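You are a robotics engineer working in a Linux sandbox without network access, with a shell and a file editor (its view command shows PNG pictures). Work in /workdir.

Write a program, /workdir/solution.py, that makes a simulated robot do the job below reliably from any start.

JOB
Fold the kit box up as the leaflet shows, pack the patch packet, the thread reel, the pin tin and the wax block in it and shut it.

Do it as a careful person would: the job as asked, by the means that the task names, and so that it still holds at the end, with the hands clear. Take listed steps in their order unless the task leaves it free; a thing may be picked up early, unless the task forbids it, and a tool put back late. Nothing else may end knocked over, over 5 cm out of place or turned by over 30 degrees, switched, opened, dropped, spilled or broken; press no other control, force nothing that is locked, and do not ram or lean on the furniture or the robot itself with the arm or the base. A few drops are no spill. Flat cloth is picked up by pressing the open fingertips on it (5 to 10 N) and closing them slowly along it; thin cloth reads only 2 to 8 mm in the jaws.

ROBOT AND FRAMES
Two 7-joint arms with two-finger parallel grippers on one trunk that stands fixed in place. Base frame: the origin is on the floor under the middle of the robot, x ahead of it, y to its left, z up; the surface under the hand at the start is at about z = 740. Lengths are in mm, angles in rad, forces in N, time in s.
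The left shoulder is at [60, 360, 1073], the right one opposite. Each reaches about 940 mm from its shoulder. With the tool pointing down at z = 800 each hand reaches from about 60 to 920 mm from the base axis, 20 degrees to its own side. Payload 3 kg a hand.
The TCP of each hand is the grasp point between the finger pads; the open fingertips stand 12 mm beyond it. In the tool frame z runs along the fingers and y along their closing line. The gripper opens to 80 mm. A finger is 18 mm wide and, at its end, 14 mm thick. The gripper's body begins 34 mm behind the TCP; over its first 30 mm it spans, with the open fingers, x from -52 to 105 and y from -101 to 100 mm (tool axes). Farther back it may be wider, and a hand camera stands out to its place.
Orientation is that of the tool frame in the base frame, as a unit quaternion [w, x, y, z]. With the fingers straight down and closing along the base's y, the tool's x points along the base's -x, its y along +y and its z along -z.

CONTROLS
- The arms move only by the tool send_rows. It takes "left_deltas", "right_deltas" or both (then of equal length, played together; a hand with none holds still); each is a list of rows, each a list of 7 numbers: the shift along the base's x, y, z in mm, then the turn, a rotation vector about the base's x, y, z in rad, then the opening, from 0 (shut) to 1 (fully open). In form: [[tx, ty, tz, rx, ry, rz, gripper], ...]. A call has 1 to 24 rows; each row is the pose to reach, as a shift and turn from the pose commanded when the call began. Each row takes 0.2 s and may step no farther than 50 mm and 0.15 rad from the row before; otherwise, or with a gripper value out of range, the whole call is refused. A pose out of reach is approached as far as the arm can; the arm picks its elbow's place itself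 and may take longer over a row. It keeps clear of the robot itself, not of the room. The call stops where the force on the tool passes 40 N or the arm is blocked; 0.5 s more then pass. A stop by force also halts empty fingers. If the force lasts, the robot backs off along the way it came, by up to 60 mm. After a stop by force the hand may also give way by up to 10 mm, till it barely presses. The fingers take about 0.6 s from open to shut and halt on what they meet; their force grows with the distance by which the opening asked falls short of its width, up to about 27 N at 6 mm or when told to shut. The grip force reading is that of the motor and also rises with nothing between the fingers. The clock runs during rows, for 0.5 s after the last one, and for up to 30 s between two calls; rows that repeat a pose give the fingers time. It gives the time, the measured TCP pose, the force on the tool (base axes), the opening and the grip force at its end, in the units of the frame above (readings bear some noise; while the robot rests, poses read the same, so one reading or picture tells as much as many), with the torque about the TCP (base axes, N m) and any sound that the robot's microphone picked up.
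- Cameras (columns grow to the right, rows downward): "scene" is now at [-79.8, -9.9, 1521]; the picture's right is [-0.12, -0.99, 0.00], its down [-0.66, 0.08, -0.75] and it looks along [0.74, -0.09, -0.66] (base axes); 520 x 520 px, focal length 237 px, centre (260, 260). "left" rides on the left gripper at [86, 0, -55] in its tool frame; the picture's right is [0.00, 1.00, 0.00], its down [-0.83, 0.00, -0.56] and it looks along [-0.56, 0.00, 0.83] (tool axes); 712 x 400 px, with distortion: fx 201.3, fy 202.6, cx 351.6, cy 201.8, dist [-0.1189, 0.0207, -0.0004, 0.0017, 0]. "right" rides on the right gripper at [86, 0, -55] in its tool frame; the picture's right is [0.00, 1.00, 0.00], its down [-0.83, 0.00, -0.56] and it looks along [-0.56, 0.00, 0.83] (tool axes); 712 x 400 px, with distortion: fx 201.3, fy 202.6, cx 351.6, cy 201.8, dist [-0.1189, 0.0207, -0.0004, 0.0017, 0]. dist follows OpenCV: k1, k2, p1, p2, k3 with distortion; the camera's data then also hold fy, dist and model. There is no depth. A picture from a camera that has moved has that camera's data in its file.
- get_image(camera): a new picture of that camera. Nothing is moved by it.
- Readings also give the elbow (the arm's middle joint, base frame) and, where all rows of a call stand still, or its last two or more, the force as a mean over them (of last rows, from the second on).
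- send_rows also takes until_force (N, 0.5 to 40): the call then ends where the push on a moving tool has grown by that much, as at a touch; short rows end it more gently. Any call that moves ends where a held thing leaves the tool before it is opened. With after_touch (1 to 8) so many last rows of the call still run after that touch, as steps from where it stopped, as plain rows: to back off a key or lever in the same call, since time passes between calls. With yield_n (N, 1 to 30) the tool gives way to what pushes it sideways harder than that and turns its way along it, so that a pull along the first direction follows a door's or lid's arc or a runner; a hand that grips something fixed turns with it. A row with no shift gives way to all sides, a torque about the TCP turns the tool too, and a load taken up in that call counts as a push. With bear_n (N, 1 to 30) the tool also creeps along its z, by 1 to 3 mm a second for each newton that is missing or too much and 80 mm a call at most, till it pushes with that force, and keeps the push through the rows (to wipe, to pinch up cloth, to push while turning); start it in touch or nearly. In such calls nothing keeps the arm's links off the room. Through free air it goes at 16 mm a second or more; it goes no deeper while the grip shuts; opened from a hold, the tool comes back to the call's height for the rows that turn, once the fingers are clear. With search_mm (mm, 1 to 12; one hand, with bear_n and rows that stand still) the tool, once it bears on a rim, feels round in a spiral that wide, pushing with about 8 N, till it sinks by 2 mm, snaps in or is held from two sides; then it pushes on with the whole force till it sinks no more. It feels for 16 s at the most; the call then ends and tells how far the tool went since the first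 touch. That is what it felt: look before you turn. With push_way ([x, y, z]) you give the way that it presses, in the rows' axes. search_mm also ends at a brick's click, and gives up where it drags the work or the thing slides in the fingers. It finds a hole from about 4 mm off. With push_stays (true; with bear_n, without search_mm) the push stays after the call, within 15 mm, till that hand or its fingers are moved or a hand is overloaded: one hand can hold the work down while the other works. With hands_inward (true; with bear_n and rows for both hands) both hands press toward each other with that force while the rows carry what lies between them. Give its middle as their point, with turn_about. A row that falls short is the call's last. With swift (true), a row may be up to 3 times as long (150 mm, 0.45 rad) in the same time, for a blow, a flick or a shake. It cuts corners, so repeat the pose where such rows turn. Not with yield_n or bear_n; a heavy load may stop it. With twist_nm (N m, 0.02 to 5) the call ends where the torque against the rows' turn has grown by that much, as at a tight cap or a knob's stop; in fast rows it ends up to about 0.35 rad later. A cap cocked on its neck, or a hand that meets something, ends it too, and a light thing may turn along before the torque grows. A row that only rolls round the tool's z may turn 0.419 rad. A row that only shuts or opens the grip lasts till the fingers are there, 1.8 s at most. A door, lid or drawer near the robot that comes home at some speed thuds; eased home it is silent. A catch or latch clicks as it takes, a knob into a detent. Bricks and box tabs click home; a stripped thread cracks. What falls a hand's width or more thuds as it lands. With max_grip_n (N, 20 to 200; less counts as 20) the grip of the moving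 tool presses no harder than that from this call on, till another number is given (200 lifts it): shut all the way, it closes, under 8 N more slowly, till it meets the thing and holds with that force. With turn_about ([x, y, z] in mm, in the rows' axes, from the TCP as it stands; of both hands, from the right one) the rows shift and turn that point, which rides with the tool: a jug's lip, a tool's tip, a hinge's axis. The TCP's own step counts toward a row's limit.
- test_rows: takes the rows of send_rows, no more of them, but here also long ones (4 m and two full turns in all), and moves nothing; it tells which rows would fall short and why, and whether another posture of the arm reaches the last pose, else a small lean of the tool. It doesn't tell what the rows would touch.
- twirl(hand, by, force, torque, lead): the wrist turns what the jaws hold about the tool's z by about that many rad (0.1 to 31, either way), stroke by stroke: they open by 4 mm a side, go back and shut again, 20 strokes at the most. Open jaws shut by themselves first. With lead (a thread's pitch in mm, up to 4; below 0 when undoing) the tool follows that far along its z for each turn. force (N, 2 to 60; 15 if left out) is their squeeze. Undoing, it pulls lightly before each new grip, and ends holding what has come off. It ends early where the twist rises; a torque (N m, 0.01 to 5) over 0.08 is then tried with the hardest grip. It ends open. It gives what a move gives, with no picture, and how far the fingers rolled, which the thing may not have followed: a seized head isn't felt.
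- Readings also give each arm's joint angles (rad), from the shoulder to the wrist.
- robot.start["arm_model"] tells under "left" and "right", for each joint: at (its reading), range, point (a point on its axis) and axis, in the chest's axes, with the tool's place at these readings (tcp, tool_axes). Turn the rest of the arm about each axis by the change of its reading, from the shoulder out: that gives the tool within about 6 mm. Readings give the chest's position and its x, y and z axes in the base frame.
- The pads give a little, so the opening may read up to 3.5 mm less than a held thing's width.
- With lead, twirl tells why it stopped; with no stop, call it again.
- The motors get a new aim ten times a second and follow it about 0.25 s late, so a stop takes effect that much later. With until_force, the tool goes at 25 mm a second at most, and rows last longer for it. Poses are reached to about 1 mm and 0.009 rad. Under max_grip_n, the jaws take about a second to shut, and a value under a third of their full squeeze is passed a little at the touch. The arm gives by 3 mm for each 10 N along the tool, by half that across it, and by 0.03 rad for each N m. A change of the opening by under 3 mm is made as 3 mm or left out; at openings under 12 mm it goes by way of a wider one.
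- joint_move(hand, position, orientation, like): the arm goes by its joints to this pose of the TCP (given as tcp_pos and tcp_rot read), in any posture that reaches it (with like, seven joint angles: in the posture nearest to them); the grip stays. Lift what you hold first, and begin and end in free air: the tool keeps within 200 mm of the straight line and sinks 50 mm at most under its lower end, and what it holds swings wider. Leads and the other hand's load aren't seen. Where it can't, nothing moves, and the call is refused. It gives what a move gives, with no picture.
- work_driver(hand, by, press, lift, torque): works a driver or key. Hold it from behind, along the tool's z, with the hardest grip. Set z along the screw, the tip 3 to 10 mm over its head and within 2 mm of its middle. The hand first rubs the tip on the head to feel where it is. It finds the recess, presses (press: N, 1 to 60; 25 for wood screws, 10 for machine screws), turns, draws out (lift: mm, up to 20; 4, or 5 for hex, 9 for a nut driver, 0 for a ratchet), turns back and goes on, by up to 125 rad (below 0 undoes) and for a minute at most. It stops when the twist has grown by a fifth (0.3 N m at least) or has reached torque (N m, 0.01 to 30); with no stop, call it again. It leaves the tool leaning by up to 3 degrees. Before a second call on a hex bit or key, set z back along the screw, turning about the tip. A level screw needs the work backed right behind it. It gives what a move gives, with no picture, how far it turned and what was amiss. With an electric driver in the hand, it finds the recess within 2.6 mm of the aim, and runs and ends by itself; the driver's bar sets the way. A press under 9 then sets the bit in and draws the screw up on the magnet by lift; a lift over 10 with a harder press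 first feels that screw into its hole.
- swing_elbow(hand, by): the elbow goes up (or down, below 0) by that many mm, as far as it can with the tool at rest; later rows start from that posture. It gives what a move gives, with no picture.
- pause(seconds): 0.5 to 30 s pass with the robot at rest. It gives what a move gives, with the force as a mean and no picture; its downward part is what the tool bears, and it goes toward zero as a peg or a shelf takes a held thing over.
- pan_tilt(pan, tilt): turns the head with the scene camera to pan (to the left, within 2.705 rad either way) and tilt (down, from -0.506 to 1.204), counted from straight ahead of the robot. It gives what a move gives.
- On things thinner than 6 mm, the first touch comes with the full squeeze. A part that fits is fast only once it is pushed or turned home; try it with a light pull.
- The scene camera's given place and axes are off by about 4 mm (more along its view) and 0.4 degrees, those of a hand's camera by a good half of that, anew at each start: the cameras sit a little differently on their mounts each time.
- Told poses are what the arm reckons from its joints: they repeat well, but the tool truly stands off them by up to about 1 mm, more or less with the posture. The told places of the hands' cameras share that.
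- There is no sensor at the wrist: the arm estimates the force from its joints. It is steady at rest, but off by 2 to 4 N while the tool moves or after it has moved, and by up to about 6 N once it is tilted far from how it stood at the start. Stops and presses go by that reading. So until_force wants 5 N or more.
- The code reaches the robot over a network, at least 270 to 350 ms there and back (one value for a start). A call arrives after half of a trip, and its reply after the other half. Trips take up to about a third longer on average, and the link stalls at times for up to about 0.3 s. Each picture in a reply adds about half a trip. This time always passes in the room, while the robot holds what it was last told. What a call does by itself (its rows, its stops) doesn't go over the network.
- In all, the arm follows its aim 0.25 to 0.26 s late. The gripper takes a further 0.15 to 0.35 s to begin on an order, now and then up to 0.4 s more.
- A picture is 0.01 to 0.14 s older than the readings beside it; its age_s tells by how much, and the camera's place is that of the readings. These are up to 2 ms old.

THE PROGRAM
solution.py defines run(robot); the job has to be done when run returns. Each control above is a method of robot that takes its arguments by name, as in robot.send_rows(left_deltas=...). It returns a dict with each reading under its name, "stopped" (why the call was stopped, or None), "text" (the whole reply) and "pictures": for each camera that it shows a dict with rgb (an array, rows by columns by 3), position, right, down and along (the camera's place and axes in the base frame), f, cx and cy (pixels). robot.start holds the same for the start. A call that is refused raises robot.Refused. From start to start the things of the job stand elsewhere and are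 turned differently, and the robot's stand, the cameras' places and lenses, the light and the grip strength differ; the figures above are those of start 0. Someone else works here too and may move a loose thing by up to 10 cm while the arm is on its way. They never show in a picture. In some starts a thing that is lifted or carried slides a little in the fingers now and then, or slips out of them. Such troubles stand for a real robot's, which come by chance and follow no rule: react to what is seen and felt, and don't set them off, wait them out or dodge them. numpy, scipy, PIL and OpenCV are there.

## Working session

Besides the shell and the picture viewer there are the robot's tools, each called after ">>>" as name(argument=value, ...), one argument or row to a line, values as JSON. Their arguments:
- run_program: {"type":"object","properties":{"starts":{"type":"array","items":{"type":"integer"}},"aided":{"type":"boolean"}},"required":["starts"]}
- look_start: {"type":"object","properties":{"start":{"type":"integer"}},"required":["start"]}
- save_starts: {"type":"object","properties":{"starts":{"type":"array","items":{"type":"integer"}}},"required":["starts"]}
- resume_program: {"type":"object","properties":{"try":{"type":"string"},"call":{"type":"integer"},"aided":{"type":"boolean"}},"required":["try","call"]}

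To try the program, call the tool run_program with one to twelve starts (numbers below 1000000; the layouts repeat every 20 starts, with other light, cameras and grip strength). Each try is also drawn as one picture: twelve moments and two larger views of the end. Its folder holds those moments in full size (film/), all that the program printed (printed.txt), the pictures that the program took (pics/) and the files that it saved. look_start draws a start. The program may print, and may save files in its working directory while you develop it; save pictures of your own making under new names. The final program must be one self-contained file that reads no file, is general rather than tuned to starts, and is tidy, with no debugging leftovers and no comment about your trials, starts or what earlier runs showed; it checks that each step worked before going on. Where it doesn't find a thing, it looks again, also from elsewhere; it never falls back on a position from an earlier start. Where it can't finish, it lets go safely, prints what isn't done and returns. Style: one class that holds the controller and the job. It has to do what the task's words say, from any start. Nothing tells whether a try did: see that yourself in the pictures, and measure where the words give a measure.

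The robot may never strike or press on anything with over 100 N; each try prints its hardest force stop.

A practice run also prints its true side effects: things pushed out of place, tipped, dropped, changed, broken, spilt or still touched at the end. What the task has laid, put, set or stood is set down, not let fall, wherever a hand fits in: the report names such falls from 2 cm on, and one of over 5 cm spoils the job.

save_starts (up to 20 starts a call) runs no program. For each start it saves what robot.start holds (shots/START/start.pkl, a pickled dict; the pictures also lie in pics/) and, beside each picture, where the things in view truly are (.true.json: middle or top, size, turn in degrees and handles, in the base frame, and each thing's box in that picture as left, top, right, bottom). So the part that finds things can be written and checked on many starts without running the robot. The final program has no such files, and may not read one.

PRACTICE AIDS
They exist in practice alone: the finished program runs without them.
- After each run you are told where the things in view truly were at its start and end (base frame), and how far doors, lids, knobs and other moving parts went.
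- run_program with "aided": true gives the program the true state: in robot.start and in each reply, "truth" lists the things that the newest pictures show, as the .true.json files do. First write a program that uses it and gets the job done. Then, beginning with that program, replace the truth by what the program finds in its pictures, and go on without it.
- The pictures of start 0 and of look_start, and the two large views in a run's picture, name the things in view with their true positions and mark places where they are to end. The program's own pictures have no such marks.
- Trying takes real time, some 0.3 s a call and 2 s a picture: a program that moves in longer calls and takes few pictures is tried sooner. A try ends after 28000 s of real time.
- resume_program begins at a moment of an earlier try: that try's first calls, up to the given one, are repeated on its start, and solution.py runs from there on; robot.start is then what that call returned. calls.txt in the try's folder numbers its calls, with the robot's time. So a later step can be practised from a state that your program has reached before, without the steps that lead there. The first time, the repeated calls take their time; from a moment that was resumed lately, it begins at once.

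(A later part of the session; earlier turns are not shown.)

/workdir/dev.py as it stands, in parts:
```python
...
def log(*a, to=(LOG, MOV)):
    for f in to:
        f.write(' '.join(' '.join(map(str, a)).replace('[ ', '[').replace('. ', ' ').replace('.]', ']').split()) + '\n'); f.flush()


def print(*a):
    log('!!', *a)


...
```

>>> run_program(
  starts=[0,1,2,4,5,6,7,9,11,16],
  aided=true,
)

```text
start 0: the program ran to its end; ended at 1477 s after 718 calls; force stops 0; side effects: none; picture: runs/062_start0/film.png
truly, at the start (base frame, mm): kit box middle [634.0, -253.0, 741.0], turned 178.0 degrees; patch packet middle [681.0, 34.0, 750.0], turned -129.0 degrees; kit box inside top [634.0, -255.0, 743.0], turned 178.0 degrees; thread reel middle [564.0, 45.0, 754.0], turned -8.0 degrees; pin tin middle [501.0, 125.0, 749.0], turned -60.0 degrees; wax block middle [400.0, 19.0, 749.0], turned -99.0 degrees; kit box right side middle [522.0, -249.0, 741.0], turned to 0.0 degrees (shut 90.0, open 0.0); kit box right front ear middle [526.0, -141.0, 741.0], turned to -0.0 degrees (shut 90.0, open 0.0); kit box right back ear middle [518.0, -355.0, 741.0], turned to 0.0 degrees (shut 90.0, open 0.0); kit box front wall middle [638.0, -146.0, 741.0], turned to -0.0 degrees (shut 90.0, open 0.0); kit box back wall middle [630.0, -360.0, 741.0], turned to -0.0 degrees (shut 90.0, open 0.0); kit box wall top middle [639.0, -117.0, 741.0], turned to -0.0 degrees (shut 90.0, open 0.0); folded teal t-shirt middle [444.0, 436.0, 791.0], turned -90.0 degrees; kit box inner wall middle [640.0, -89.0, 741.0], turned to -0.0 degrees (shut 90.0, open 0.0); kit box right lid wing middle [524.0, -462.0, 741.0], turned to 0.0 degrees (shut 90.0, open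 0.0); folded teal t-shirt middle [446.0, 442.0, 771.0], turned -89.0 degrees
truly, at the end (base frame, mm): kit box middle [467.0, 52.0, 741.0], turned -176.0 degrees; folded teal t-shirt middle [444.0, 436.0, 791.0], turned -90.0 degrees; folded teal t-shirt middle [446.0, 442.0, 771.0], turned -89.0 degrees; folded teal t-shirt middle [434.0, 436.0, 750.0], turned -91.0 degrees; kit box wall top middle [462.0, 130.0, 793.0], turned to 88.7 degrees (shut 90.0, open 0.0); kit box front wall middle [461.0, 134.0, 767.0], turned to 89.4 degrees (shut 90.0, open 0.0); kit box inner wall middle [462.0, 126.0, 768.0], turned to 90.5 degrees (shut 90.0, open 0.0); kit box lid flap middle [462.0, 122.0, 768.0], turned to 86.2 degrees (shut 90.0, open 0.0); cone dish middle [528.0, -708.0, 745.0], turned -90.0 degrees; felt pad middle [618.0, -708.0, 746.0], turned -90.0 degrees; mast middle [718.0, -718.0, 851.0], turned -90.0 degrees; kit box lid middle [467.0, 45.0, 791.0], turned to 93.5 degrees (shut 90.0, open 0.0); cone dish middle [508.0, -793.0, 745.0], turned -90.0 degrees; kit box left side middle [553.0, 57.0, 767.0], turned to 89.7 degrees (shut 90.0, open 0.0); kit box left lid wing middle [549.0, 53.0, 771.0], turned to 90.4 degrees (shut 90.0, open 0.0); kit box right lid wing middle [389.0, 43.0, 772.0], turned to 101.0 degrees (shut 90.0, open 0.0)
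truly, parts that move: kit box right side turns from 90 (shut) to 0 (open) degrees: 0 at the start, 0 to 158.3 on the way, 89.6 at the end; kit box right front ear turns from 90 (shut) to 0 (open) degrees: -0 at the start, -70.3 to 163.5 on the way, 89.6 at the end; kit box right back ear turns from 90 (shut) to 0 (open) degrees: 0 at the start, -70.3 to 172 on the way, 89.5 at the end; kit box front wall turns from 90 (shut) to 0 (open) degrees: -0 at the start, -0 to 90.5 on the way, 89.4 at the end; kit box back wall turns from 90 (shut) to 0 (open) degrees: -0 at the start, -2.2 to 90.5 on the way, 87.7 at the end; kit box wall top turns from 90 (shut) to 0 (open) degrees: -0 at the start, -0 to 98.3 on the way, 88.7 at the end; kit box inner wall turns from 90 (shut) to 0 (open) degrees: -0 at the start, -0 to 109.3 on the way, 90.5 at the end; kit box right lid wing turns from 90 (shut) to 0 (open) degrees: 0 at the start, 0 to 172 on the way, 101 at the end

start 1: the program ran to its end; ended at 1406 s after 673 calls; force stops 0; side effects: none; picture: runs/062_start1/film.png
truly, at the start (base frame, mm): kit box middle [678.0, -190.0, 741.0], turned 176.0 degrees; patch packet middle [643.0, 196.0, 750.0], turned -51.0 degrees; kit box inside top [678.0, -192.0, 743.0], turned 176.0 degrees; thread reel middle [534.0, -10.0, 754.0], turned -151.0 degrees; pin tin middle [650.0, 69.0, 749.0], turned -70.0 degrees; wax block middle [408.0, 36.0, 749.0], turned 68.0 degrees; kit box right back ear middle [558.0, -288.0, 741.0], turned to 0.0 degrees (shut 90.0, open 0.0); kit box right side middle [566.0, -182.0, 741.0], turned to 0.0 degrees (shut 90.0, open 0.0); kit box back wall middle [670.0, -297.0, 741.0], turned to -0.0 degrees (shut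 90.0, open 0.0); kit box right lid wing middle [561.0, -395.0, 741.0], turned to 0.0 degrees (shut 90.0, open 0.0); kit box right front ear middle [574.0, -75.0, 741.0], turned to -0.0 degrees (shut 90.0, open 0.0); kit box lid middle [662.0, -399.0, 741.0], turned to 0.0 degrees (shut 90.0, open 0.0); kit box front wall middle [686.0, -83.0, 741.0], turned to -0.0 degrees (shut 90.0, open 0.0); kit box left back ear middle [782.0, -305.0, 741.0], turned to 0.0 degrees (shut 90.0, open 0.0); kit box wall top middle [688.0, -54.0, 741.0], turned to -0.0 degrees (shut 90.0, open 0.0); kit box left side middle [790.0, -199.0, 741.0], turned to 0.0 degrees (shut 90.0, open 0.0)
truly, at the end (base frame, mm): kit box middle [469.0, 49.0, 741.0], turned -177.0 degrees; folded teal t-shirt middle [494.0, 486.0, 791.0], turned -90.0 degrees; folded teal t-shirt middle [496.0, 492.0, 771.0], turned -89.0 degrees; folded teal t-shirt middle [484.0, 486.0, 750.0], turned -91.0 degrees; cone dish middle [578.0, -658.0, 745.0], turned -90.0 degrees; kit box wall top middle [465.0, 128.0, 793.0], turned to 89.0 degrees (shut 90.0, open 0.0); kit box front wall middle [465.0, 131.0, 767.0], turned to 89.4 degrees (shut 90.0, open 0.0); kit box inner wall middle [465.0, 124.0, 767.0], turned to 90.2 degrees (shut 90.0, open 0.0); kit box lid flap middle [465.0, 120.0, 771.0], turned to 87.3 degrees (shut 90.0, open 0.0); felt pad middle [668.0, -658.0, 746.0], turned -90.0 degrees; cone dish middle [558.0, -743.0, 745.0], turned -90.0 degrees; kit box lid middle [469.0, 42.0, 792.0], turned to 92.4 degrees (shut 90.0, open 0.0); felt pad middle [653.0, -738.0, 746.0], turned -90.0 degrees; kit box right lid wing middle [391.0, 42.0, 773.0], turned to 101.0 degrees (shut 90.0, open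 0.0); kit box left lid wing middle [551.0, 50.0, 773.0], turned to 90.1 degrees (shut 90.0, open 0.0)
truly, parts that move: kit box right back ear turns from 90 (shut) to 0 (open) degrees: 0 at the start, -68.4 to 172 on the way, 89.8 at the end; kit box right side turns from 90 (shut) to 0 (open) degrees: 0 at the start, 0 to 157.7 on the way, 89.5 at the end; kit box back wall turns from 90 (shut) to 0 (open) degrees: -0 at the start, -2.1 to 90.5 on the way, 87.6 at the end; kit box right lid wing turns from 90 (shut) to 0 (open) degrees: 0 at the start, 0 to 172 on the way, 101 at the end; kit box right front ear turns from 90 (shut) to 0 (open) degrees: -0 at the start, -68.4 to 164.5 on the way, 89.6 at the end; kit box lid turns from 90 (shut) to 0 (open) degrees: 0 at the start, -4.3 to 92.4 on the way, 92.4 at the end; kit box front wall turns from 90 (shut) to 0 (open) degrees: -0 at the start, -0.1 to 90.5 on the way, 89.4 at the end; kit box left back ear turns from 90 (shut) to 0 (open) degrees: 0 at the start, -65.5 to 172 on the way, 90.2 at the end

start 2: the program ran to its end; ended at 799 s after 384 calls; force stops 0; side effects: none; picture: runs/062_start2/film.png
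truly, at the start (base frame, mm): kit box middle [539.0, -228.0, 741.0], turned 69.0 degrees; patch packet middle [884.0, 69.0, 750.0], turned -38.0 degrees; kit box inside top [537.0, -227.0, 743.0], turned 69.0 degrees; thread reel middle [736.0, 159.0, 754.0], turned -106.0 degrees; pin tin middle [732.0, -21.0, 749.0], turned 77.0 degrees; wax block middle [655.0, 180.0, 749.0], turned 19.0 degrees; kit box front wall middle [639.0, -267.0, 741.0], turned to -0.0 degrees (shut 90.0, open 0.0); kit box wall top middle [666.0, -278.0, 741.0], turned to -0.0 degrees (shut 90.0, open 0.0); kit box inner wall middle [692.0, -288.0, 741.0], turned to -0.0 degrees (shut 90.0, open 0.0); kit box left front ear middle [598.0, -372.0, 741.0], turned to -0.0 degrees (shut 90.0, open 0.0); kit box right front ear middle [680.0, -163.0, 741.0], turned to -0.0 degrees (shut 90.0, open 0.0); kit box left side middle [498.0, -332.0, 741.0], turned to 0.0 degrees (shut 90.0, open 0.0); kit box right side middle [580.0, -124.0, 741.0], turned to -0.0 degrees (shut 90.0, open 0.0); kit box back wall middle [439.0, -189.0, 741.0], turned to -0.0 degrees (shut 90.0, open 0.0); kit box left back ear middle [399.0, -293.0, 741.0], turned to 0.0 degrees (shut 90.0, open 0.0); folded teal t-shirt middle [544.0, 436.0, 791.0], turned -90.0 degrees
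truly, at the end (base frame, mm): kit box middle [499.0, -137.0, 742.0], turned 179.0 degrees; patch packet middle [884.0, 69.0, 750.0], turned -38.0 degrees; kit box inside top [499.0, -139.0, 743.0], turned 179.0 degrees; thread reel middle [736.0, 159.0, 754.0], turned -106.0 degrees; pin tin middle [739.0, 20.0, 749.0], turned 77.0 degrees; wax block middle [655.0, 180.0, 749.0], turned 19.0 degrees; folded teal t-shirt middle [544.0, 436.0, 791.0], turned -90.0 degrees; folded teal t-shirt middle [546.0, 442.0, 771.0], turned -89.0 degrees; kit box lid flap middle [495.0, -444.0, 742.0], turned to 0.0 degrees (shut 90.0, open 0.0); folded teal t-shirt middle [534.0, 436.0, 750.0], turned -91.0 degrees; kit box lid middle [497.0, -347.0, 741.0], turned to 0.0 degrees (shut 90.0, open 0.0); kit box right lid wing middle [395.0, -349.0, 742.0], turned to 0.1 degrees (shut 90.0, open 0.0); kit box left lid wing middle [598.0, -351.0, 742.0], turned to 0.3 degrees (shut 90.0, open 0.0); kit box right back ear middle [393.0, -236.0, 767.0], turned to -39.3 degrees (shut 90.0, open 0.0); kit box back wall middle [498.0, -245.0, 742.0], turned to -0.0 degrees (shut 90.0, open 0.0); kit box left back ear middle [602.0, -239.0, 767.0], turned to -38.3 degrees (shut 90.0, open 0.0)
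truly, parts that move: kit box front wall turns from 90 (shut) to 0 (open) degrees: -0 at the start, -0.4 to 90.5 on the way, 89.4 at the end; kit box wall top turns from 90 (shut) to 0 (open) degrees: -0 at the start, -0 to 98.1 on the way, 89.2 at the end; kit box inner wall turns from 90 (shut) to 0 (open) degrees: -0 at the start, -0 to 109.2 on the way, 90 at the end; kit box left front ear turns from 90 (shut) to 0 (open) degrees: -0 at the start, -68.3 to 162.7 on the way, 89.6 at the end; kit box right front ear turns from 90 (shut) to 0 (open) degrees: -0 at the start, -69.8 to 162.8 on the way, 89.6 at the end; kit box left side turns from 90 (shut) to 0 (open) degrees: 0 at the start, 0 to 157.6 on the way, 90 at the end; kit box right side turns from 90 (shut) to 0 (open) degrees: -0 at the start, -0 to 158.1 on the way, 90 at the end; kit box back wall turns from 90 (shut) to 0 (open) degrees: -0 at the start, -0.9 to 0.4 on the way, -0 at the end

start 4: the program ran to its end; ended at 1392 s after 681 calls; force stops 0; side effects: none; picture: runs/062_start4/film.png
truly, at the start (base frame, mm): kit box middle [578.0, -199.0, 741.0], turned -168.0 degrees; patch packet middle [548.0, 143.0, 750.0], turned 126.0 degrees; kit box inside top [578.0, -200.0, 743.0], turned -168.0 degrees; thread reel middle [423.0, 37.0, 754.0], turned -85.0 degrees; pin tin middle [803.0, 70.0, 749.0], turned 112.0 degrees; wax block middle [667.0, 85.0, 749.0], turned 106.0 degrees; kit box right side middle [468.0, -223.0, 741.0], turned to 0.0 degrees (shut 90.0, open 0.0); kit box right front ear middle [445.0, -118.0, 741.0], turned to -0.0 degrees (shut 90.0, open 0.0); kit box front wall middle [555.0, -94.0, 741.0], turned to -0.0 degrees (shut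 90.0, open 0.0); kit box right back ear middle [491.0, -327.0, 741.0], turned to 0.0 degrees (shut 90.0, open 0.0); kit box back wall middle [601.0, -304.0, 741.0], turned to -0.0 degrees (shut 90.0, open 0.0); kit box wall top middle [549.0, -66.0, 741.0], turned to -0.0 degrees (shut 90.0, open 0.0); kit box inner wall middle [542.0, -38.0, 741.0], turned to -0.0 degrees (shut 90.0, open 0.0); kit box left side middle [687.0, -175.0, 741.0], turned to 0.0 degrees (shut 90.0, open 0.0); kit box left front ear middle [664.0, -70.0, 741.0], turned to -0.0 degrees (shut 90.0, open 0.0); kit box left back ear middle [710.0, -279.0, 741.0], turned to 0.0 degrees (shut 90.0, open 0.0)
truly, at the end (base frame, mm): kit box middle [468.0, 51.0, 741.0], turned -177.0 degrees; folded teal t-shirt middle [444.0, 486.0, 791.0], turned -90.0 degrees; folded teal t-shirt middle [446.0, 492.0, 771.0], turned -89.0 degrees; folded teal t-shirt middle [434.0, 486.0, 750.0], turned -91.0 degrees; cone dish middle [528.0, -658.0, 745.0], turned -90.0 degrees; kit box wall top middle [465.0, 129.0, 793.0], turned to 88.9 degrees (shut 90.0, open 0.0); kit box front wall middle [465.0, 132.0, 767.0], turned to 89.4 degrees (shut 90.0, open 0.0); felt pad middle [618.0, -658.0, 746.0], turned -90.0 degrees; kit box lid flap middle [465.0, 121.0, 774.0], turned to 88.0 degrees (shut 90.0, open 0.0); kit box inner wall middle [465.0, 125.0, 768.0], turned to 90.3 degrees (shut 90.0, open 0.0); cone dish middle [508.0, -743.0, 745.0], turned -90.0 degrees; mast middle [718.0, -718.0, 851.0], turned -90.0 degrees; felt pad middle [603.0, -738.0, 746.0], turned -90.0 degrees; kit box lid middle [469.0, 43.0, 794.0], turned to 91.6 degrees (shut 90.0, open 0.0); kit box right lid wing middle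 [390.0, 43.0, 774.0], turned to 101.0 degrees (shut 90.0, open 0.0); kit box left lid wing middle [550.0, 51.0, 774.0], turned to 90.3 degrees (shut 90.0, open 0.0)
truly, parts that move: kit box right side turns from 90 (shut) to 0 (open) degrees: 0 at the start, 0 to 158 on the way, 89.3 at the end; kit box right front ear turns from 90 (shut) to 0 (open) degrees: -0 at the start, -69.5 to 161.8 on the way, 89.6 at the end; kit box front wall turns from 90 (shut) to 0 (open) degrees: -0 at the start, -0 to 90.5 on the way, 89.4 at the end; kit box right back ear turns from 90 (shut) to 0 (open) degrees: 0 at the start, -69.4 to 172 on the way, 89.7 at the end; kit box back wall turns from 90 (shut) to 0 (open) degrees: -0 at the start, -2.2 to 90.6 on the way, 87.5 at the end; kit box wall top turns from 90 (shut) to 0 (open) degrees: -0 at the start, -0.1 to 98.3 on the way, 88.9 at the end; kit box inner wall turns from 90 (shut) to 0 (open) degrees: -0 at the start, -0 to 110.4 on the way, 90.3 at the end; kit box left side turns from 90 (shut) to 0 (open) degrees: 0 at the start, 0 to 157.6 on the way, 89.3 at the end

start 5: the program ran to its end; ended at 1412 s after 648 calls; force stops 0; side effects: none; picture: runs/062_start5/film.png
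truly, at the start (base frame, mm): kit box middle [634.0, -109.0, 741.0], turned -174.0 degrees; patch packet middle [697.0, 225.0, 750.0], turned -1.0 degrees; kit box inside top [634.0, -110.0, 743.0], turned -174.0 degrees; thread reel middle [542.0, 154.0, 754.0], turned 151.0 degrees; pin tin middle [869.0, 196.0, 749.0], turned 60.0 degrees; wax block middle [788.0, 310.0, 749.0], turned 27.0 degrees; folded teal t-shirt middle [494.0, 586.0, 791.0], turned -90.0 degrees; folded teal t-shirt middle [496.0, 592.0, 771.0], turned -89.0 degrees; kit box right side middle [522.0, -120.0, 741.0], turned to 0.0 degrees (shut 90.0, open 0.0); folded teal t-shirt middle [484.0, 586.0, 750.0], turned -91.0 degrees; kit box right front ear middle [511.0, -13.0, 741.0], turned to -0.0 degrees (shut 90.0, open 0.0); kit box right back ear middle [533.0, -227.0, 741.0], turned to 0.0 degrees (shut 90.0, open 0.0); kit box front wall middle [622.0, -2.0, 741.0], turned to -0.0 degrees (shut 90.0, open 0.0); kit box back wall middle [645.0, -215.0, 741.0], turned to -0.0 degrees (shut 90.0, open 0.0); kit box wall top middle [619.0, 27.0, 741.0], turned to -0.0 degrees (shut 90.0, open 0.0); kit box inner wall middle [616.0, 55.0, 741.0], turned to -0.0 degrees (shut 90.0, open 0.0)
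truly, at the end (base frame, mm): kit box middle [481.0, 49.0, 741.0], turned -179.0 degrees; folded teal t-shirt middle [494.0, 586.0, 791.0], turned -90.0 degrees; folded teal t-shirt middle [496.0, 592.0, 771.0], turned -89.0 degrees; folded teal t-shirt middle [484.0, 586.0, 750.0], turned -91.0 degrees; cone dish middle [578.0, -558.0, 745.0], turned -90.0 degrees; cone dish middle [558.0, -643.0, 745.0], turned -90.0 degrees; felt pad middle [668.0, -558.0, 746.0], turned -90.0 degrees; kit box wall top middle [480.0, 128.0, 793.0], turned to 88.8 degrees (shut 90.0, open 0.0); kit box front wall middle [480.0, 131.0, 767.0], turned to 89.4 degrees (shut 90.0, open 0.0); mast middle [768.0, -568.0, 851.0], turned -90.0 degrees; felt pad middle [653.0, -638.0, 746.0], turned -90.0 degrees; kit box inner wall middle [480.0, 124.0, 768.0], turned to 90.4 degrees (shut 90.0, open 0.0); kit box lid flap middle [480.0, 120.0, 771.0], turned to 87.0 degrees (shut 90.0, open 0.0); mast middle [768.0, -618.0, 851.0], turned -90.0 degrees; cone dish middle [558.0, -728.0, 745.0], turned -90.0 degrees; felt pad middle [658.0, -718.0, 746.0], turned -90.0 degrees
truly, parts that move: kit box right side turns from 90 (shut) to 0 (open) degrees: 0 at the start, 0 to 157.7 on the way, 89.6 at the end; kit box right front ear turns from 90 (shut) to 0 (open) degrees: -0 at the start, -68.5 to 163.8 on the way, 89.6 at the end; kit box right back ear turns from 90 (shut) to 0 (open) degrees: 0 at the start, -68.5 to 172 on the way, 89.6 at the end; kit box front wall turns from 90 (shut) to 0 (open) degrees: -0 at the start, -0 to 90.5 on the way, 89.4 at the end; kit box back wall turns from 90 (shut) to 0 (open) degrees: -0 at the start, -2.1 to 90.5 on the way, 87.6 at the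 end; kit box wall top turns from 90 (shut) to 0 (open) degrees: -0 at the start, -0.1 to 98.5 on the way, 88.8 at the end; kit box inner wall turns from 90 (shut) to 0 (open) degrees: -0 at the start, -0 to 111.9 on the way, 90.4 at the end; kit box right lid wing turns from 90 (shut) to 0 (open) degrees: 0 at the start, 0 to 172 on the way, 101.2 at the end

start 6: the program ran to its end; ended at 1319 s after 607 calls; force stops 0; side effects: none; picture: runs/062_start6/film.png
truly, at the start (base frame, mm): kit box middle [559.0, -195.0, 741.0], turned -180.0 degrees; patch packet middle [662.0, 205.0, 750.0], turned 136.0 degrees; kit box inside top [559.0, -197.0, 743.0], turned -180.0 degrees; thread reel middle [769.0, 146.0, 754.0], turned 178.0 degrees; pin tin middle [583.0, 79.0, 749.0], turned 34.0 degrees; wax block middle [483.0, 57.0, 749.0], turned 143.0 degrees; kit box inner wall middle [558.0, -30.0, 741.0], turned to -0.0 degrees (shut 90.0, open 0.0); kit box back wall middle [559.0, -302.0, 741.0], turned to -0.0 degrees (shut 90.0, open 0.0); folded teal t-shirt middle [444.0, 436.0, 791.0], turned -90.0 degrees; kit box wall top middle [558.0, -59.0, 741.0], turned to -0.0 degrees (shut 90.0, open 0.0); kit box right side middle [447.0, -195.0, 741.0], turned to 0.0 degrees (shut 90.0, open 0.0); kit box right back ear middle [447.0, -302.0, 741.0], turned to 0.0 degrees (shut 90.0, open 0.0); folded teal t-shirt middle [446.0, 442.0, 771.0], turned -89.0 degrees; kit box left side middle [671.0, -195.0, 741.0], turned to 0.0 degrees (shut 90.0, open 0.0); kit box left back ear middle [671.0, -301.0, 741.0], turned to 0.0 degrees (shut 90.0, open 0.0); kit box right front ear middle [446.0, -88.0, 741.0], turned to -0.0 degrees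 (shut 90.0, open 0.0)
truly, at the end (base frame, mm): kit box middle [477.0, 48.0, 741.0], turned -179.0 degrees; folded teal t-shirt middle [444.0, 436.0, 791.0], turned -90.0 degrees; folded teal t-shirt middle [446.0, 442.0, 771.0], turned -89.0 degrees; folded teal t-shirt middle [434.0, 436.0, 750.0], turned -91.0 degrees; kit box wall top middle [475.0, 127.0, 793.0], turned to 88.8 degrees (shut 90.0, open 0.0); kit box front wall middle [475.0, 130.0, 767.0], turned to 89.4 degrees (shut 90.0, open 0.0); kit box inner wall middle [475.0, 123.0, 768.0], turned to 90.4 degrees (shut 90.0, open 0.0); cone dish middle [528.0, -708.0, 745.0], turned -90.0 degrees; kit box lid flap middle [475.0, 119.0, 772.0], turned to 87.4 degrees (shut 90.0, open 0.0); felt pad middle [618.0, -708.0, 746.0], turned -90.0 degrees; mast middle [718.0, -718.0, 851.0], turned -90.0 degrees; kit box lid middle [477.0, 41.0, 793.0], turned to 92.3 degrees (shut 90.0, open 0.0); cone dish middle [508.0, -793.0, 745.0], turned -90.0 degrees; kit box right side middle [390.0, 47.0, 767.0], turned to 89.5 degrees (shut 90.0, open 0.0)
truly, parts that move: kit box inner wall turns from 90 (shut) to 0 (open) degrees: -0 at the start, -0 to 109.6 on the way, 90.4 at the end; kit box back wall turns from 90 (shut) to 0 (open) degrees: -0 at the start, -0.6 to 90.5 on the way, 87.6 at the end; kit box wall top turns from 90 (shut) to 0 (open) degrees: -0 at the start, -0.1 to 98.4 on the way, 88.8 at the end; kit box right side turns from 90 (shut) to 0 (open) degrees: 0 at the start, 0 to 158.1 on the way, 89.5 at the end; kit box right back ear turns from 90 (shut) to 0 (open) degrees: 0 at the start, -69.6 to 172 on the way, 89.5 at the end; kit box left side turns from 90 (shut) to 0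 (open) degrees: 0 at the start, 0 to 157.6 on the way, 89.6 at the end; kit box left back ear turns from 90 (shut) to 0 (open) degrees: 0 at the start, -68.1 to 172 on the way, 90.2 at the end; kit box right front ear turns from 90 (shut) to 0 (open) degrees: -0 at the start, -69.7 to 163.4 on the way, 89.6 at the end

start 7: the program ran to its end; ended at 322 s after 153 calls; force stops 0; side effects: none; picture: runs/062_start7/film.png
truly, at the start (base frame, mm): kit box middle [437.0, -201.0, 741.0], turned -179.0 degrees; patch packet middle [705.0, 141.0, 750.0], turned 144.0 degrees; kit box inside top [437.0, -203.0, 743.0], turned -179.0 degrees; thread reel middle [605.0, 13.0, 754.0], turned -72.0 degrees; pin tin middle [690.0, 5.0, 749.0], turned -85.0 degrees; wax block middle [612.0, 253.0, 749.0], turned -32.0 degrees; folded teal t-shirt middle [444.0, 436.0, 791.0], turned -90.0 degrees; folded teal t-shirt middle [446.0, 442.0, 771.0], turned -89.0 degrees; folded teal t-shirt middle [434.0, 436.0, 750.0], turned -91.0 degrees; kit box left side middle [549.0, -198.0, 741.0], turned to 0.0 degrees (shut 90.0, open 0.0); kit box left front ear middle [546.0, -91.0, 741.0], turned to -0.0 degrees (shut 90.0, open 0.0); kit box front wall middle [434.0, -94.0, 741.0], turned to -0.0 degrees (shut 90.0, open 0.0); kit box wall top middle [434.0, -65.0, 741.0], turned to -0.0 degrees (shut 90.0, open 0.0); kit box inner wall middle [433.0, -36.0, 741.0], turned to -0.0 degrees (shut 90.0, open 0.0); kit box left back ear middle [551.0, -305.0, 741.0], turned to 0.0 degrees (shut 90.0, open 0.0); kit box back wall middle [439.0, -308.0, 741.0], turned to -0.0 degrees (shut 90.0, open 0.0)
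truly, at the end (base frame, mm): kit box middle [502.0, -134.0, 742.0], turned 180.0 degrees; patch packet middle [705.0, 141.0, 750.0], turned 144.0 degrees; kit box inside top [502.0, -136.0, 743.0], turned 180.0 degrees; thread reel middle [521.0, 220.0, 754.0], turned -73.0 degrees; pin tin middle [741.0, 0.0, 749.0], turned -86.0 degrees; wax block middle [612.0, 253.0, 749.0], turned -32.0 degrees; folded teal t-shirt middle [444.0, 436.0, 791.0], turned -90.0 degrees; folded teal t-shirt middle [446.0, 442.0, 771.0], turned -89.0 degrees; folded teal t-shirt middle [434.0, 436.0, 750.0], turned -91.0 degrees; kit box lid flap middle [501.0, -441.0, 742.0], turned to 0.0 degrees (shut 90.0, open 0.0); kit box right lid wing middle [400.0, -346.0, 742.0], turned to 0.0 degrees (shut 90.0, open 0.0); kit box lid middle [502.0, -343.0, 741.0], turned to 0.0 degrees (shut 90.0, open 0.0); kit box right back ear middle [399.0, -240.0, 761.0], turned to 0.0 degrees (shut 90.0, open 0.0); kit box left lid wing middle [603.0, -347.0, 742.0], turned to 0.2 degrees (shut 90.0, open 0.0); kit box back wall middle [502.0, -241.0, 742.0], turned to -0.0 degrees (shut 90.0, open 0.0); kit box left back ear middle [613.0, -241.0, 747.0], turned to 0.0 degrees (shut 90.0, open 0.0)
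truly, parts that move: kit box left side turns from 90 (shut) to 0 (open) degrees: 0 at the start, 0 to 12.8 on the way, 12.8 at the end; kit box left front ear turns from 90 (shut) to 0 (open) degrees: -0 at the start, -0 to 0.1 on the way, 0.1 at the end; kit box front wall turns from 90 (shut) to 0 (open) degrees: -0 at the start, -0 to 0.1 on the way, 0 at the end; kit box wall top turns from 90 (shut) to 0 (open) degrees: -0 at the start, -0 to -0 on the way, 0 at the end; kit box inner wall turns from 90 (shut) to 0 (open) degrees: -0 at the start, -0 to -0 on the way, -0 at the end; kit box left back ear turns from 90 (shut) to 0 (open) degrees: 0 at the start, 0 to 0 on the way, 0 at the end; kit box back wall turns from 90 (shut) to 0 (open) degrees: -0 at the start, -0.1 to -0 on the way, -0 at the end; kit box lid turns from 90 (shut) to 0 (open) degrees: 0 at the start, 0 to 0 on the way, 0 at the end

start 9: the program ran to its end; ended at 1331 s after 651 calls; force stops 0; side effects: none; picture: runs/062_start9/film.png
truly, at the start (base frame, mm): kit box middle [620.0, -66.0, 741.0], turned -175.0 degrees; patch packet middle [753.0, 273.0, 750.0], turned 155.0 degrees; kit box inside top [620.0, -68.0, 743.0], turned -175.0 degrees; thread reel middle [530.0, 175.0, 754.0], turned -63.0 degrees; pin tin middle [560.0, 326.0, 749.0], turned 4.0 degrees; wax block middle [673.0, 410.0, 749.0], turned -42.0 degrees; kit box right side middle [508.0, -76.0, 741.0], turned to 0.0 degrees (shut 90.0, open 0.0); kit box right front ear middle [499.0, 31.0, 741.0], turned to -0.0 degrees (shut 90.0, open 0.0); kit box right back ear middle [518.0, -182.0, 741.0], turned to 0.0 degrees (shut 90.0, open 0.0); kit box inner wall middle [606.0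, 98.0, 741.0], turned to -0.0 degrees (shut 90.0, open 0.0); kit box front wall middle [611.0, 41.0, 741.0], turned to -0.0 degrees (shut 90.0, open 0.0); kit box wall top middle [608.0, 69.0, 741.0], turned to -0.0 degrees (shut 90.0, open 0.0); kit box back wall middle [629.0, -173.0, 741.0], turned to -0.0 degrees (shut 90.0, open 0.0); folded teal t-shirt middle [494.0, 636.0, 791.0], turned -90.0 degrees; kit box right lid wing middle [537.0, -287.0, 741.0], turned to 0.0 degrees (shut 90.0, open 0.0); folded teal t-shirt middle [496.0, 642.0, 771.0], turned -89.0 degrees
truly, at the end (base frame, mm): kit box middle [476.0, 47.0, 741.0], turned -178.0 degrees; folded teal t-shirt middle [494.0, 636.0, 791.0], turned -90.0 degrees; cone dish middle [578.0, -508.0, 745.0], turned -90.0 degrees; folded teal t-shirt middle [496.0, 642.0, 771.0], turned -89.0 degrees; cone dish middle [558.0, -593.0, 745.0], turned -90.0 degrees; folded teal t-shirt middle [484.0, 636.0, 750.0], turned -91.0 degrees; felt pad middle [668.0, -508.0, 746.0], turned -90.0 degrees; felt pad middle [653.0, -588.0, 746.0], turned -90.0 degrees; mast middle [768.0, -518.0, 851.0], turned -90.0 degrees; kit box wall top middle [474.0, 125.0, 793.0], turned to 88.9 degrees (shut 90.0, open 0.0); cone dish middle [558.0, -678.0, 745.0], turned -90.0 degrees; mast middle [768.0, -568.0, 851.0], turned -90.0 degrees; kit box front wall middle [473.0, 128.0, 767.0], turned to 89.4 degrees (shut 90.0, open 0.0); kit box inner wall middle [474.0, 121.0, 767.0], turned to 90.2 degrees (shut 90.0, open 0.0); felt pad middle [658.0, -668.0, 746.0], turned -90.0 degrees; cone spindle middle [768.0, -618.0, 805.0], turned -90.0 degrees
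truly, parts that move: kit box right side turns from 90 (shut) to 0 (open) degrees: 0 at the start, 0 to 158.1 on the way, 89.6 at the end; kit box right front ear turns from 90 (shut) to 0 (open) degrees: -0 at the start, -69.8 to 163.6 on the way, 89.6 at the end; kit box right back ear turns from 90 (shut) to 0 (open) degrees: 0 at the start, -69.7 to 172 on the way, 89.7 at the end; kit box inner wall turns from 90 (shut) to 0 (open) degrees: -0 at the start, -0 to 108.5 on the way, 90.2 at the end; kit box front wall turns from 90 (shut) to 0 (open) degrees: -0 at the start, -0.3 to 90.5 on the way, 89.4 at the end; kit box wall top turns from 90 (shut) to 0 (open) degrees: -0 at the start, -0.1 to 98.1 on the way, 88.9 at the end; kit box back wall turns from 90 (shut) to 0 (open) degrees: -0 at the start, -0.5 to 90.5 on the way, 87.7 at the end; kit box right lid wing turns from 90 (shut) to 0 (open) degrees: 0 at the start, 0 to 172 on the way, 100.7 at the end

start 11: the program ran to its end; ended at 1072 s after 496 calls; force stops 1, the hardest at 40 N; side effects: none; picture: runs/062_start11/film.png
truly, at the start (base frame, mm): kit box middle [587.0, -146.0, 741.0], turned -157.0 degrees; patch packet middle [818.0, 261.0, 750.0], turned -39.0 degrees; kit box inside top [587.0, -148.0, 743.0], turned -157.0 degrees; thread reel middle [658.0, 316.0, 754.0], turned -10.0 degrees; pin tin middle [732.0, 123.0, 749.0], turned 31.0 degrees; wax block middle [702.0, 197.0, 749.0], turned -52.0 degrees; kit box back wall middle [630.0, -244.0, 741.0], turned to -0.0 degrees (shut 90.0, open 0.0); kit box left back ear middle [732.0, -199.0, 741.0], turned to 0.0 degrees (shut 90.0, open 0.0); kit box left side middle [690.0, -101.0, 741.0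], turned to 0.0 degrees (shut 90.0, open 0.0); kit box lid middle [670.0, -338.0, 741.0], turned to 0.0 degrees (shut 90.0, open 0.0); kit box left lid wing middle [765.0, -300.0, 741.0], turned to 0.0 degrees (shut 90.0, open 0.0); kit box right back ear middle [527.0, -289.0, 741.0], turned to 0.0 degrees (shut 90.0, open 0.0); kit box right side middle [484.0, -191.0, 741.0], turned to 0.0 degrees (shut 90.0, open 0.0); kit box front wall middle [544.0, -48.0, 741.0], turned to -0.0 degrees (shut 90.0, open 0.0); kit box left front ear middle [647.0, -3.0, 741.0], turned to -0.0 degrees (shut 90.0, open 0.0); kit box right lid wing middle [578.0, -381.0, 741.0], turned to 0.0 degrees (shut 90.0, open 0.0)
truly, at the end (base frame, mm): kit box middle [472.0, -101.0, 741.0], turned 179.0 degrees; patch packet middle [501.0, 25.0, 780.0], turned -93.0 degrees; kit box inside top [472.0, -103.0, 743.0], turned 179.0 degrees; thread reel middle [658.0, 316.0, 754.0], turned -10.0 degrees; pin tin middle [732.0, 123.0, 749.0], turned 31.0 degrees; wax block middle [702.0, 197.0, 749.0], turned -52.0 degrees; kit box lid flap middle [467.0, -338.0, 886.0], turned to 70.4 degrees (shut 90.0, open 0.0); kit box lid middle [468.0, -283.0, 820.0], turned to -0.8 degrees (shut 90.0, open 0.0); kit box right lid wing middle [390.0, -272.0, 837.0], turned to 101.3 degrees (shut 90.0, open 0.0); kit box left lid wing middle [550.0, -276.0, 837.0], turned to 90.1 degrees (shut 90.0, open 0.0); folded teal t-shirt middle [494.0, 586.0, 791.0], turned -90.0 degrees; folded teal t-shirt middle [496.0, 592.0, 771.0], turned -89.0 degrees; folded teal t-shirt middle [484.0, 586.0, 750.0], turned -91.0 degrees; cone dish middle [578.0, -558.0, 745.0], turned -90.0 degrees; kit box back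 wall middle [470.0, -203.0, 757.0], turned to 38.2 degrees (shut 90.0, open 0.0); kit box right back ear middle [412.0, -177.0, 767.0], turned to 90.7 degrees (shut 90.0, open 0.0)
truly, parts that move: kit box back wall turns from 90 (shut) to 0 (open) degrees: -0 at the start, -0.4 to 90 on the way, 38.2 at the end; kit box left back ear turns from 90 (shut) to 0 (open) degrees: 0 at the start, -65.2 to 172 on the way, 90.8 at the end; kit box left side turns from 90 (shut) to 0 (open) degrees: 0 at the start, 0 to 156.7 on the way, 89.2 at the end; kit box lid turns from 90 (shut) to 0 (open) degrees: 0 at the start, -0.9 to 9.2 on the way, -0.8 at the end; kit box left lid wing turns from 90 (shut) to 0 (open) degrees: 0 at the start, 0 to 172 on the way, 90.1 at the end; kit box right back ear turns from 90 (shut) to 0 (open) degrees: 0 at the start, -71.4 to 172 on the way, 90.7 at the end; kit box right side turns from 90 (shut) to 0 (open) degrees: 0 at the start, 0 to 158.6 on the way, 89.2 at the end; kit box front wall turns from 90 (shut) to 0 (open) degrees: -0 at the start, -0.4 to 90.5 on the way, 89.4 at the end

start 16: the program ran to its end; ended at 207 s after 107 calls; force stops 0; side effects: none; picture: runs/062_start16/film.png
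truly, at the start (base frame, mm): kit box middle [520.0, -172.0, 741.0], turned -146.0 degrees; patch packet middle [400.0, 95.0, 750.0], turned 79.0 degrees; kit box inside top [521.0, -174.0, 743.0], turned -146.0 degrees; thread reel middle [778.0, 104.0, 754.0], turned 102.0 degrees; pin tin middle [535.0, 119.0, 749.0], turned -164.0 degrees; wax block middle [520.0, 212.0, 749.0], turned -26.0 degrees; kit box back wall middle [581.0, -261.0, 741.0], turned to -0.0 degrees (shut 90.0, open 0.0); kit box left back ear middle [673.0, -197.0, 741.0], turned to 0.0 degrees (shut 90.0, open 0.0); kit box right back ear middle [488.0, -324.0, 741.0], turned to 0.0 degrees (shut 90.0, open 0.0); kit box lid middle [638.0, -345.0, 741.0], turned to 0.0 degrees (shut 90.0, open 0.0); kit box left side middle [612.0, -109.0, 741.0], turned to 0.0 degrees (shut 90.0, open 0.0); kit box right side middle [427.0, -236.0, 741.0], turned to 0.0 degrees (shut 90.0, open 0.0); kit box left lid wing middle [724.0, -290.0, 741.0], turned to 0.0 degrees (shut 90.0, open 0.0); kit box right lid wing middle [556.0, -405.0, 741.0], turned to 0.0 degrees (shut 90.0, open 0.0); kit box front wall middle [459.0, -84.0, 741.0], turned to -0.0 degrees (shut 90.0, open 0.0); folded teal t-shirt middle [444.0, 436.0, 791.0], turned -90.0 degrees
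truly, at the end (base frame, mm): kit box middle [521.0, -172.0, 742.0], turned -144.0 degrees; patch packet middle [661.0, 200.0, 750.0], turned 109.0 degrees; kit box inside top [522.0, -173.0, 743.0], turned -144.0 degrees; thread reel middle [778.0, 104.0, 754.0], turned 102.0 degrees; pin tin middle [440.0, 241.0, 749.0], turned -104.0 degrees; wax block middle [520.0, 212.0, 749.0], turned -26.0 degrees; kit box right back ear middle [493.0, -323.0, 751.0], turned to 0.0 degrees (shut 90.0, open 0.0); folded teal t-shirt middle [444.0, 436.0, 791.0], turned -90.0 degrees; kit box right lid wing middle [562.0, -404.0, 742.0], turned to 0.0 degrees (shut 90.0, open 0.0); folded teal t-shirt middle [446.0, 442.0, 771.0], turned -89.0 degrees; kit box right side middle [431.0, -236.0, 751.0], turned to 21.1 degrees (shut 90.0, open 0.0); folded teal t-shirt middle [434.0, 436.0, 750.0], turned -91.0 degrees; kit box back wall middle [583.0, -259.0, 742.0], turned to -0.0 degrees (shut 90.0, open 0.0); kit box lid middle [643.0, -342.0, 741.0], turned to 0.0 degrees (shut 90.0, open 0.0); kit box lid flap middle [699.0, -421.0, 741.0], turned to 0.0 degrees (shut 90.0, open 0.0); kit box right front ear middle [369.0, -149.0, 751.0], turned to 0.0 degrees (shut 90.0, open 0.0)
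truly, parts that move: kit box back wall turns from 90 (shut) to 0 (open) degrees: -0 at the start, -0 to -0 on the way, -0 at the end; kit box left back ear turns from 90 (shut) to 0 (open) degrees: 0 at the start, 0 to 0 on the way, 0 at the end; kit box right back ear turns from 90 (shut) to 0 (open) degrees: 0 at the start, 0 to 0 on the way, 0 at the end; kit box lid turns from 90 (shut) to 0 (open) degrees: 0 at the start, 0 to 0 on the way, 0 at the end; kit box left side turns from 90 (shut) to 0 (open) degrees: 0 at the start, 0 to 0 on the way, 0 at the end; kit box right side turns from 90 (shut) to 0 (open) degrees: 0 at the start, 0 to 21.1 on the way, 21.1 at the end; kit box left lid wing turns from 90 (shut) to 0 (open) degrees: 0 at the start, 0 to 0 on the way, 0 at the end; kit box right lid wing turns from 90 (shut) to 0 (open) degrees: 0 at the start, 0 to 0 on the way, 0 at the end
```

```bash
cd /workdir; cat > S <<'E'
#!/bin/bash
# S run : troubles of all starts of a run
for d in /workdir/runs/${1}_*; do echo -n "$(basename $d): "; python3 - $d <<'P'
import sys,re
step='';o=[]
for l in open(sys.argv[1]+'/log.txt'):
    l=l.strip()
    if l.startswith('#'): step=l.split()[0]; continue
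    m=re.match(r'p\d+ [A-Z]+ (-?\d+)/(-?[\d.]+)',l)
    if m and abs(float(m[1])-float(m[2]))<5: continue
    if m or l.startswith('!!') or 'NOFIT' in l or 'NOT SEEN' in l and step!='#21' or 'limit' in l or 'blocked' in l or 'Error' in l or ' box [' in l or 'thud' in l:
        o.append(step+' '+l[:110])
print(' ; '.join(o))
P
done
E
chmod +x S; ./S 062
```

```text
062_start0: #0 p0 box [5 6.9 0.1] 1.00 ; #5 p28 box [4.5 -0.7 0.7] 0.66 ; #5 !! fold_side left: the left side stands at 16 degrees ; #13 p58 LLW 23/15.6 ; #13 !! fold_wing left: the left lid wing stands at 16 degrees ; #15 p74 box [3.1 -1.5 -0.1] 0.94 ; #20 !! pack wax block: the hand finds no room at the wax block ; #23 !! The box is packed and shut.
062_start1: #0 p0 box [1.6 -7.5 -0 ] 0.99 ; #4 p24 RS 26/20.4 ; #5 p31 box [4.4 -0.2 0.5] 0.73 ; #5 !! fold_side left: the left side stands at 16 degrees ; #13 p61 LLW 26/14.8 ; #13 !! fold_wing left: the left lid wing stands at 15 degrees ; #15 p77 box [1 -3.2 -0 ] 0.93 ; #15 p78 box [0.5 -3.3 0.1] 0.99 ; #15 p79 box [-0.3 -3.2 0.3] 1.00 ; #23 !! The box is packed and shut.
062_start11: #5 p18 box [3.8 -0.4 1.1] 0.77 ; #5 p19 box [3.1 0.6 0.9] 0.86 ; #9 p33 IW 28/22.7 ; #13 p45 LLW 26/17.3 ; #15 p55 box [3.2 0.2 -0 ] 0.76 ; #15 p56 box [3.2 0.2 -0 ] 0.87 ; #15 p61 box [3.3 -0.2 -0.8] 0.97 ; #17 p69 box [-0.1 60.9 1.2] 0.26 NOFIT ; #17 p70 box [0 60 2] 0.22 NOFIT ; #17 p70 patch packet [506.1 -17.4 91 ] [ 2.1 -50.4 2 ] NOT SEEN ; #17 !! pack patch packet: the patch packet is not seen in the box ; #17 p73 patch packet [515.8 22.4 99.6] [11.8 -10.6 10.6] NOT SEEN ; #17 !! pack patch packet: stopped in row 15 (left hand): the force on the tool passed its limit at 40 N (the readi ; #19 !! Not done: pack the patch packet, pack the thread reel, pack the pin tin, pack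 the wax block, shut the lid
062_start16: #0 p0 box [-4.5 -4.1 0.3] 1.00 ; #4 !! turn_box : the right hand falls short of its aim ; #4 !! turn_box : the right hand falls short of its aim ; #5 !! rest right: the right hand falls short of its aim ; #5 !! rest right: the right hand falls short of its aim ; #6 !! Not done: turn the box, fold the left side, fold the right side, fold the left front ear, fold the right fr
062_start2: #6 p28 box [-0.4 -3.6 -0 ] 0.88 ; #9 p37 IW 28/23.0 ; #9 !! fold_front : the tabs have not clicked in ; #9 !! fold_front : the tabs have not clicked in ; #11 !! Not done: fold the front wall, draw the box on, fold the right back ear, fold the left back ear, fold the l
062_start4: #0 p0 box [6.8 -0.6 0.2] 1.00 ; #5 p24 box [4.3 -0.5 0.1] 0.70 ; #13 p51 LLW 24/16.4 ; #13 !! fold_wing left: the left lid wing stands at 16 degrees ; #17 !! pack patch packet: stopped in row 8 (left hand): the held thing left the tool; the commanded pose is now th ; #18 !! pack thread reel: stopped in row 2 (left hand): the held thing left the tool; the commanded pose is now the ; #23 !! The box is packed and shut.
062_start5: #0 p0 box [2.6 9.2 -0.3] 1.00 ; #5 p22 box [4.4 0.1 0.1] 0.65 ; #5 !! fold_side left: the left side stands at 16 degrees ; #13 p52 LLW 24/17.3 ; #14 !! fold_wing right: the right lid wing stands at 16 degrees ; #17 p75 patch packet [697 224.8 -1 ] [-0 -0.2 -0 ] NOT SEEN ; #23 !! The box is packed and shut.
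062_start6: #0 p0 box [3 6.5 -0.2] 1.00 ; #5 p24 LS 28/21.5 ; #6 p30 box [-1.1 -3.6 -0.1] 0.94 ; #13 p51 LLW 24/17.3 ; #23 !! The box is packed and shut.
062_start7: #0 p0 box [13.1 -3.8 0 ] 0.99 ; #5 p24 box [-2 -0.9 -0.8] 0.41 NOFIT ; #5 !! fold_side left: the left side stands at 1 degrees ; #5 p27 box [-0.3 -1.3 -1.2] 0.54 NOFIT ; #5 !! fold_side left: the left side stands at 13 degrees ; #7 !! Not done: fold the left side, fold the right side, fold the left front ear, fold the right front ear, fold 
062_start9: #0 p0 box [-7.6 -0.9 0.6] 1.00 ; #5 p22 box [4.4 -0.1 -0 ] 0.69 ; #5 !! fold_side left: the left side stands at 17 degrees ; #6 p31 box [-0.4 -4.2 -0.6] 0.92 ; #13 p52 LLW 26/17.7 ; #15 p66 box [-3 -1.2 0.2] 1.00 ; #18 !! pack thread reel: stopped in row 3 (left hand): the held thing left the tool; the commanded pose is now the ; #23 !! The box is packed and shut.
```

```bash
cd /workdir && ./G 062_start7 '#5' '!!' | grep lift_edge | cut -c1-170; echo; ./G 062_start0 '#5' '#6' | grep -E 'lift_edge:1(009|01[0-9])' | cut -c1-170; grep -n "def lift_edge" main.py
```

```text
245.2 lift_edge:1001 l[-162 -45.2 16.1] e[0.6 1.4 1.1] F[-0 -0 1] w0.0 r[25.6 44 3] e[-0.1 -0.1 8.5] F[2 5 25] w0.0 | [502 -137 178]
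248.6 lift_edge:1003 l[-156.6 -45.5 1.2] e[0.1 0.1 0.2] F[1 -1 1] w0.0 r[25.4 44.9 3.1] e[-0.3 -0.2 8.6] F[2 4 24] w0.0 | [502 -136 178]
251.6 lift_edge:1006 l[-149.4 -44.5 6.1] e[-2.4 -1.5 0.8] F[-7 -1 0] w0.0 r[24.9 44 3.1] e[1.4 -0.6 8.6] F[8 4 25] w0.0 | [501 -136 179] LS8
253.8 lift_edge:1008 l[-160.4 -43 5.8] e[-0.5 -0.2 0.5] F[1 -0 2] w0.0 r[24.8 44 3.2] e[-0.7 -0.6 8.7] F[2 2 24] w0.0 | 
256.4 lift_edge:1003 l[-157.9 -42.9 1.3] e[-0.4 -0 0.3] F[0 -0 1] w0.0 r[25.8 44.1 3.2] e[-0.7 -0.6 8.7] F[2 2 24] w0.0 | [502 -136 179]
261.3 lift_edge:1006 l[-120.8 -42.7 43.2] e[-0.8 -0.4 0.6] F[1 -2 -0] w0.0 r[24.7 44.1 2.9] e[-1.3 -1.6 8.4] F[1 1 22] w0.0 | [503 -135 179]
263.4 lift_edge:1008 l[-168.7 -40.6 42.4] e[0.8 1 -0.2] F[1 -1 0] w0.0 r[24.7 44.1 2.9] e[-2.7 -1.5 8.4] F[-2 -0 22] w0.0 | 
264.7 lift_edge:1009 l[-170 -41.7 104.8] e[-0.5 -0.1 -0.5] F[1 -1 0] w0.0 r[24.7 44.1 2.9] e[-2.7 -1.5 8.4] F[-2 1 22] w0.0 | 
266.2 lift_edge:1009 l[-162.4 -41.2 130.1] e[-0.9 0.5 0.1] F[-0 0 1] w0.0 r[24.7 44.1 2.9] e[-2.7 -1.5 8.4] F[-2 -1 22] w0.0 | 

301.6 lift_edge:1009 l[-172.1 -41.6 105.7] e[-0.6 -0.3 0.4] F[0 0 0] w0.0 r[24.5 44.5 2.6] e[-0.6 -1.6 8.3] F[-0 1 23] w0.0 | 
303.1 lift_edge:1009 l[-163.8 -41.4 129.8] e[-0.3 0 -0.2] F[-1 0 -0] w0.0 r[24.5 44.5 2.6] e[-0.6 -1.6 8.3] F[-0 1 23] w0.0 | 
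341.6 lift_edge:1009 l[-170.2 -41.5 105.1] e[-0.2 -0.1 -0.2] F[-1 0 0] w0.0 r[24.7 45.3 2.7] e[-2.3 -1.1 7.9] F[-4 3 21] w0.0 | 
342.9 lift_edge:1009 l[-162.6 -42.1 129.1] e[-0.6 -0.6 -0.9] F[-1 1 -1] w0.0 r[24.7 45.3 2.7] e[-2.2 -1.1 7.9] F[-5 2 20] w0.0 | 
984:    def lift_edge(self, hand, panel, spot, azimuth):
```

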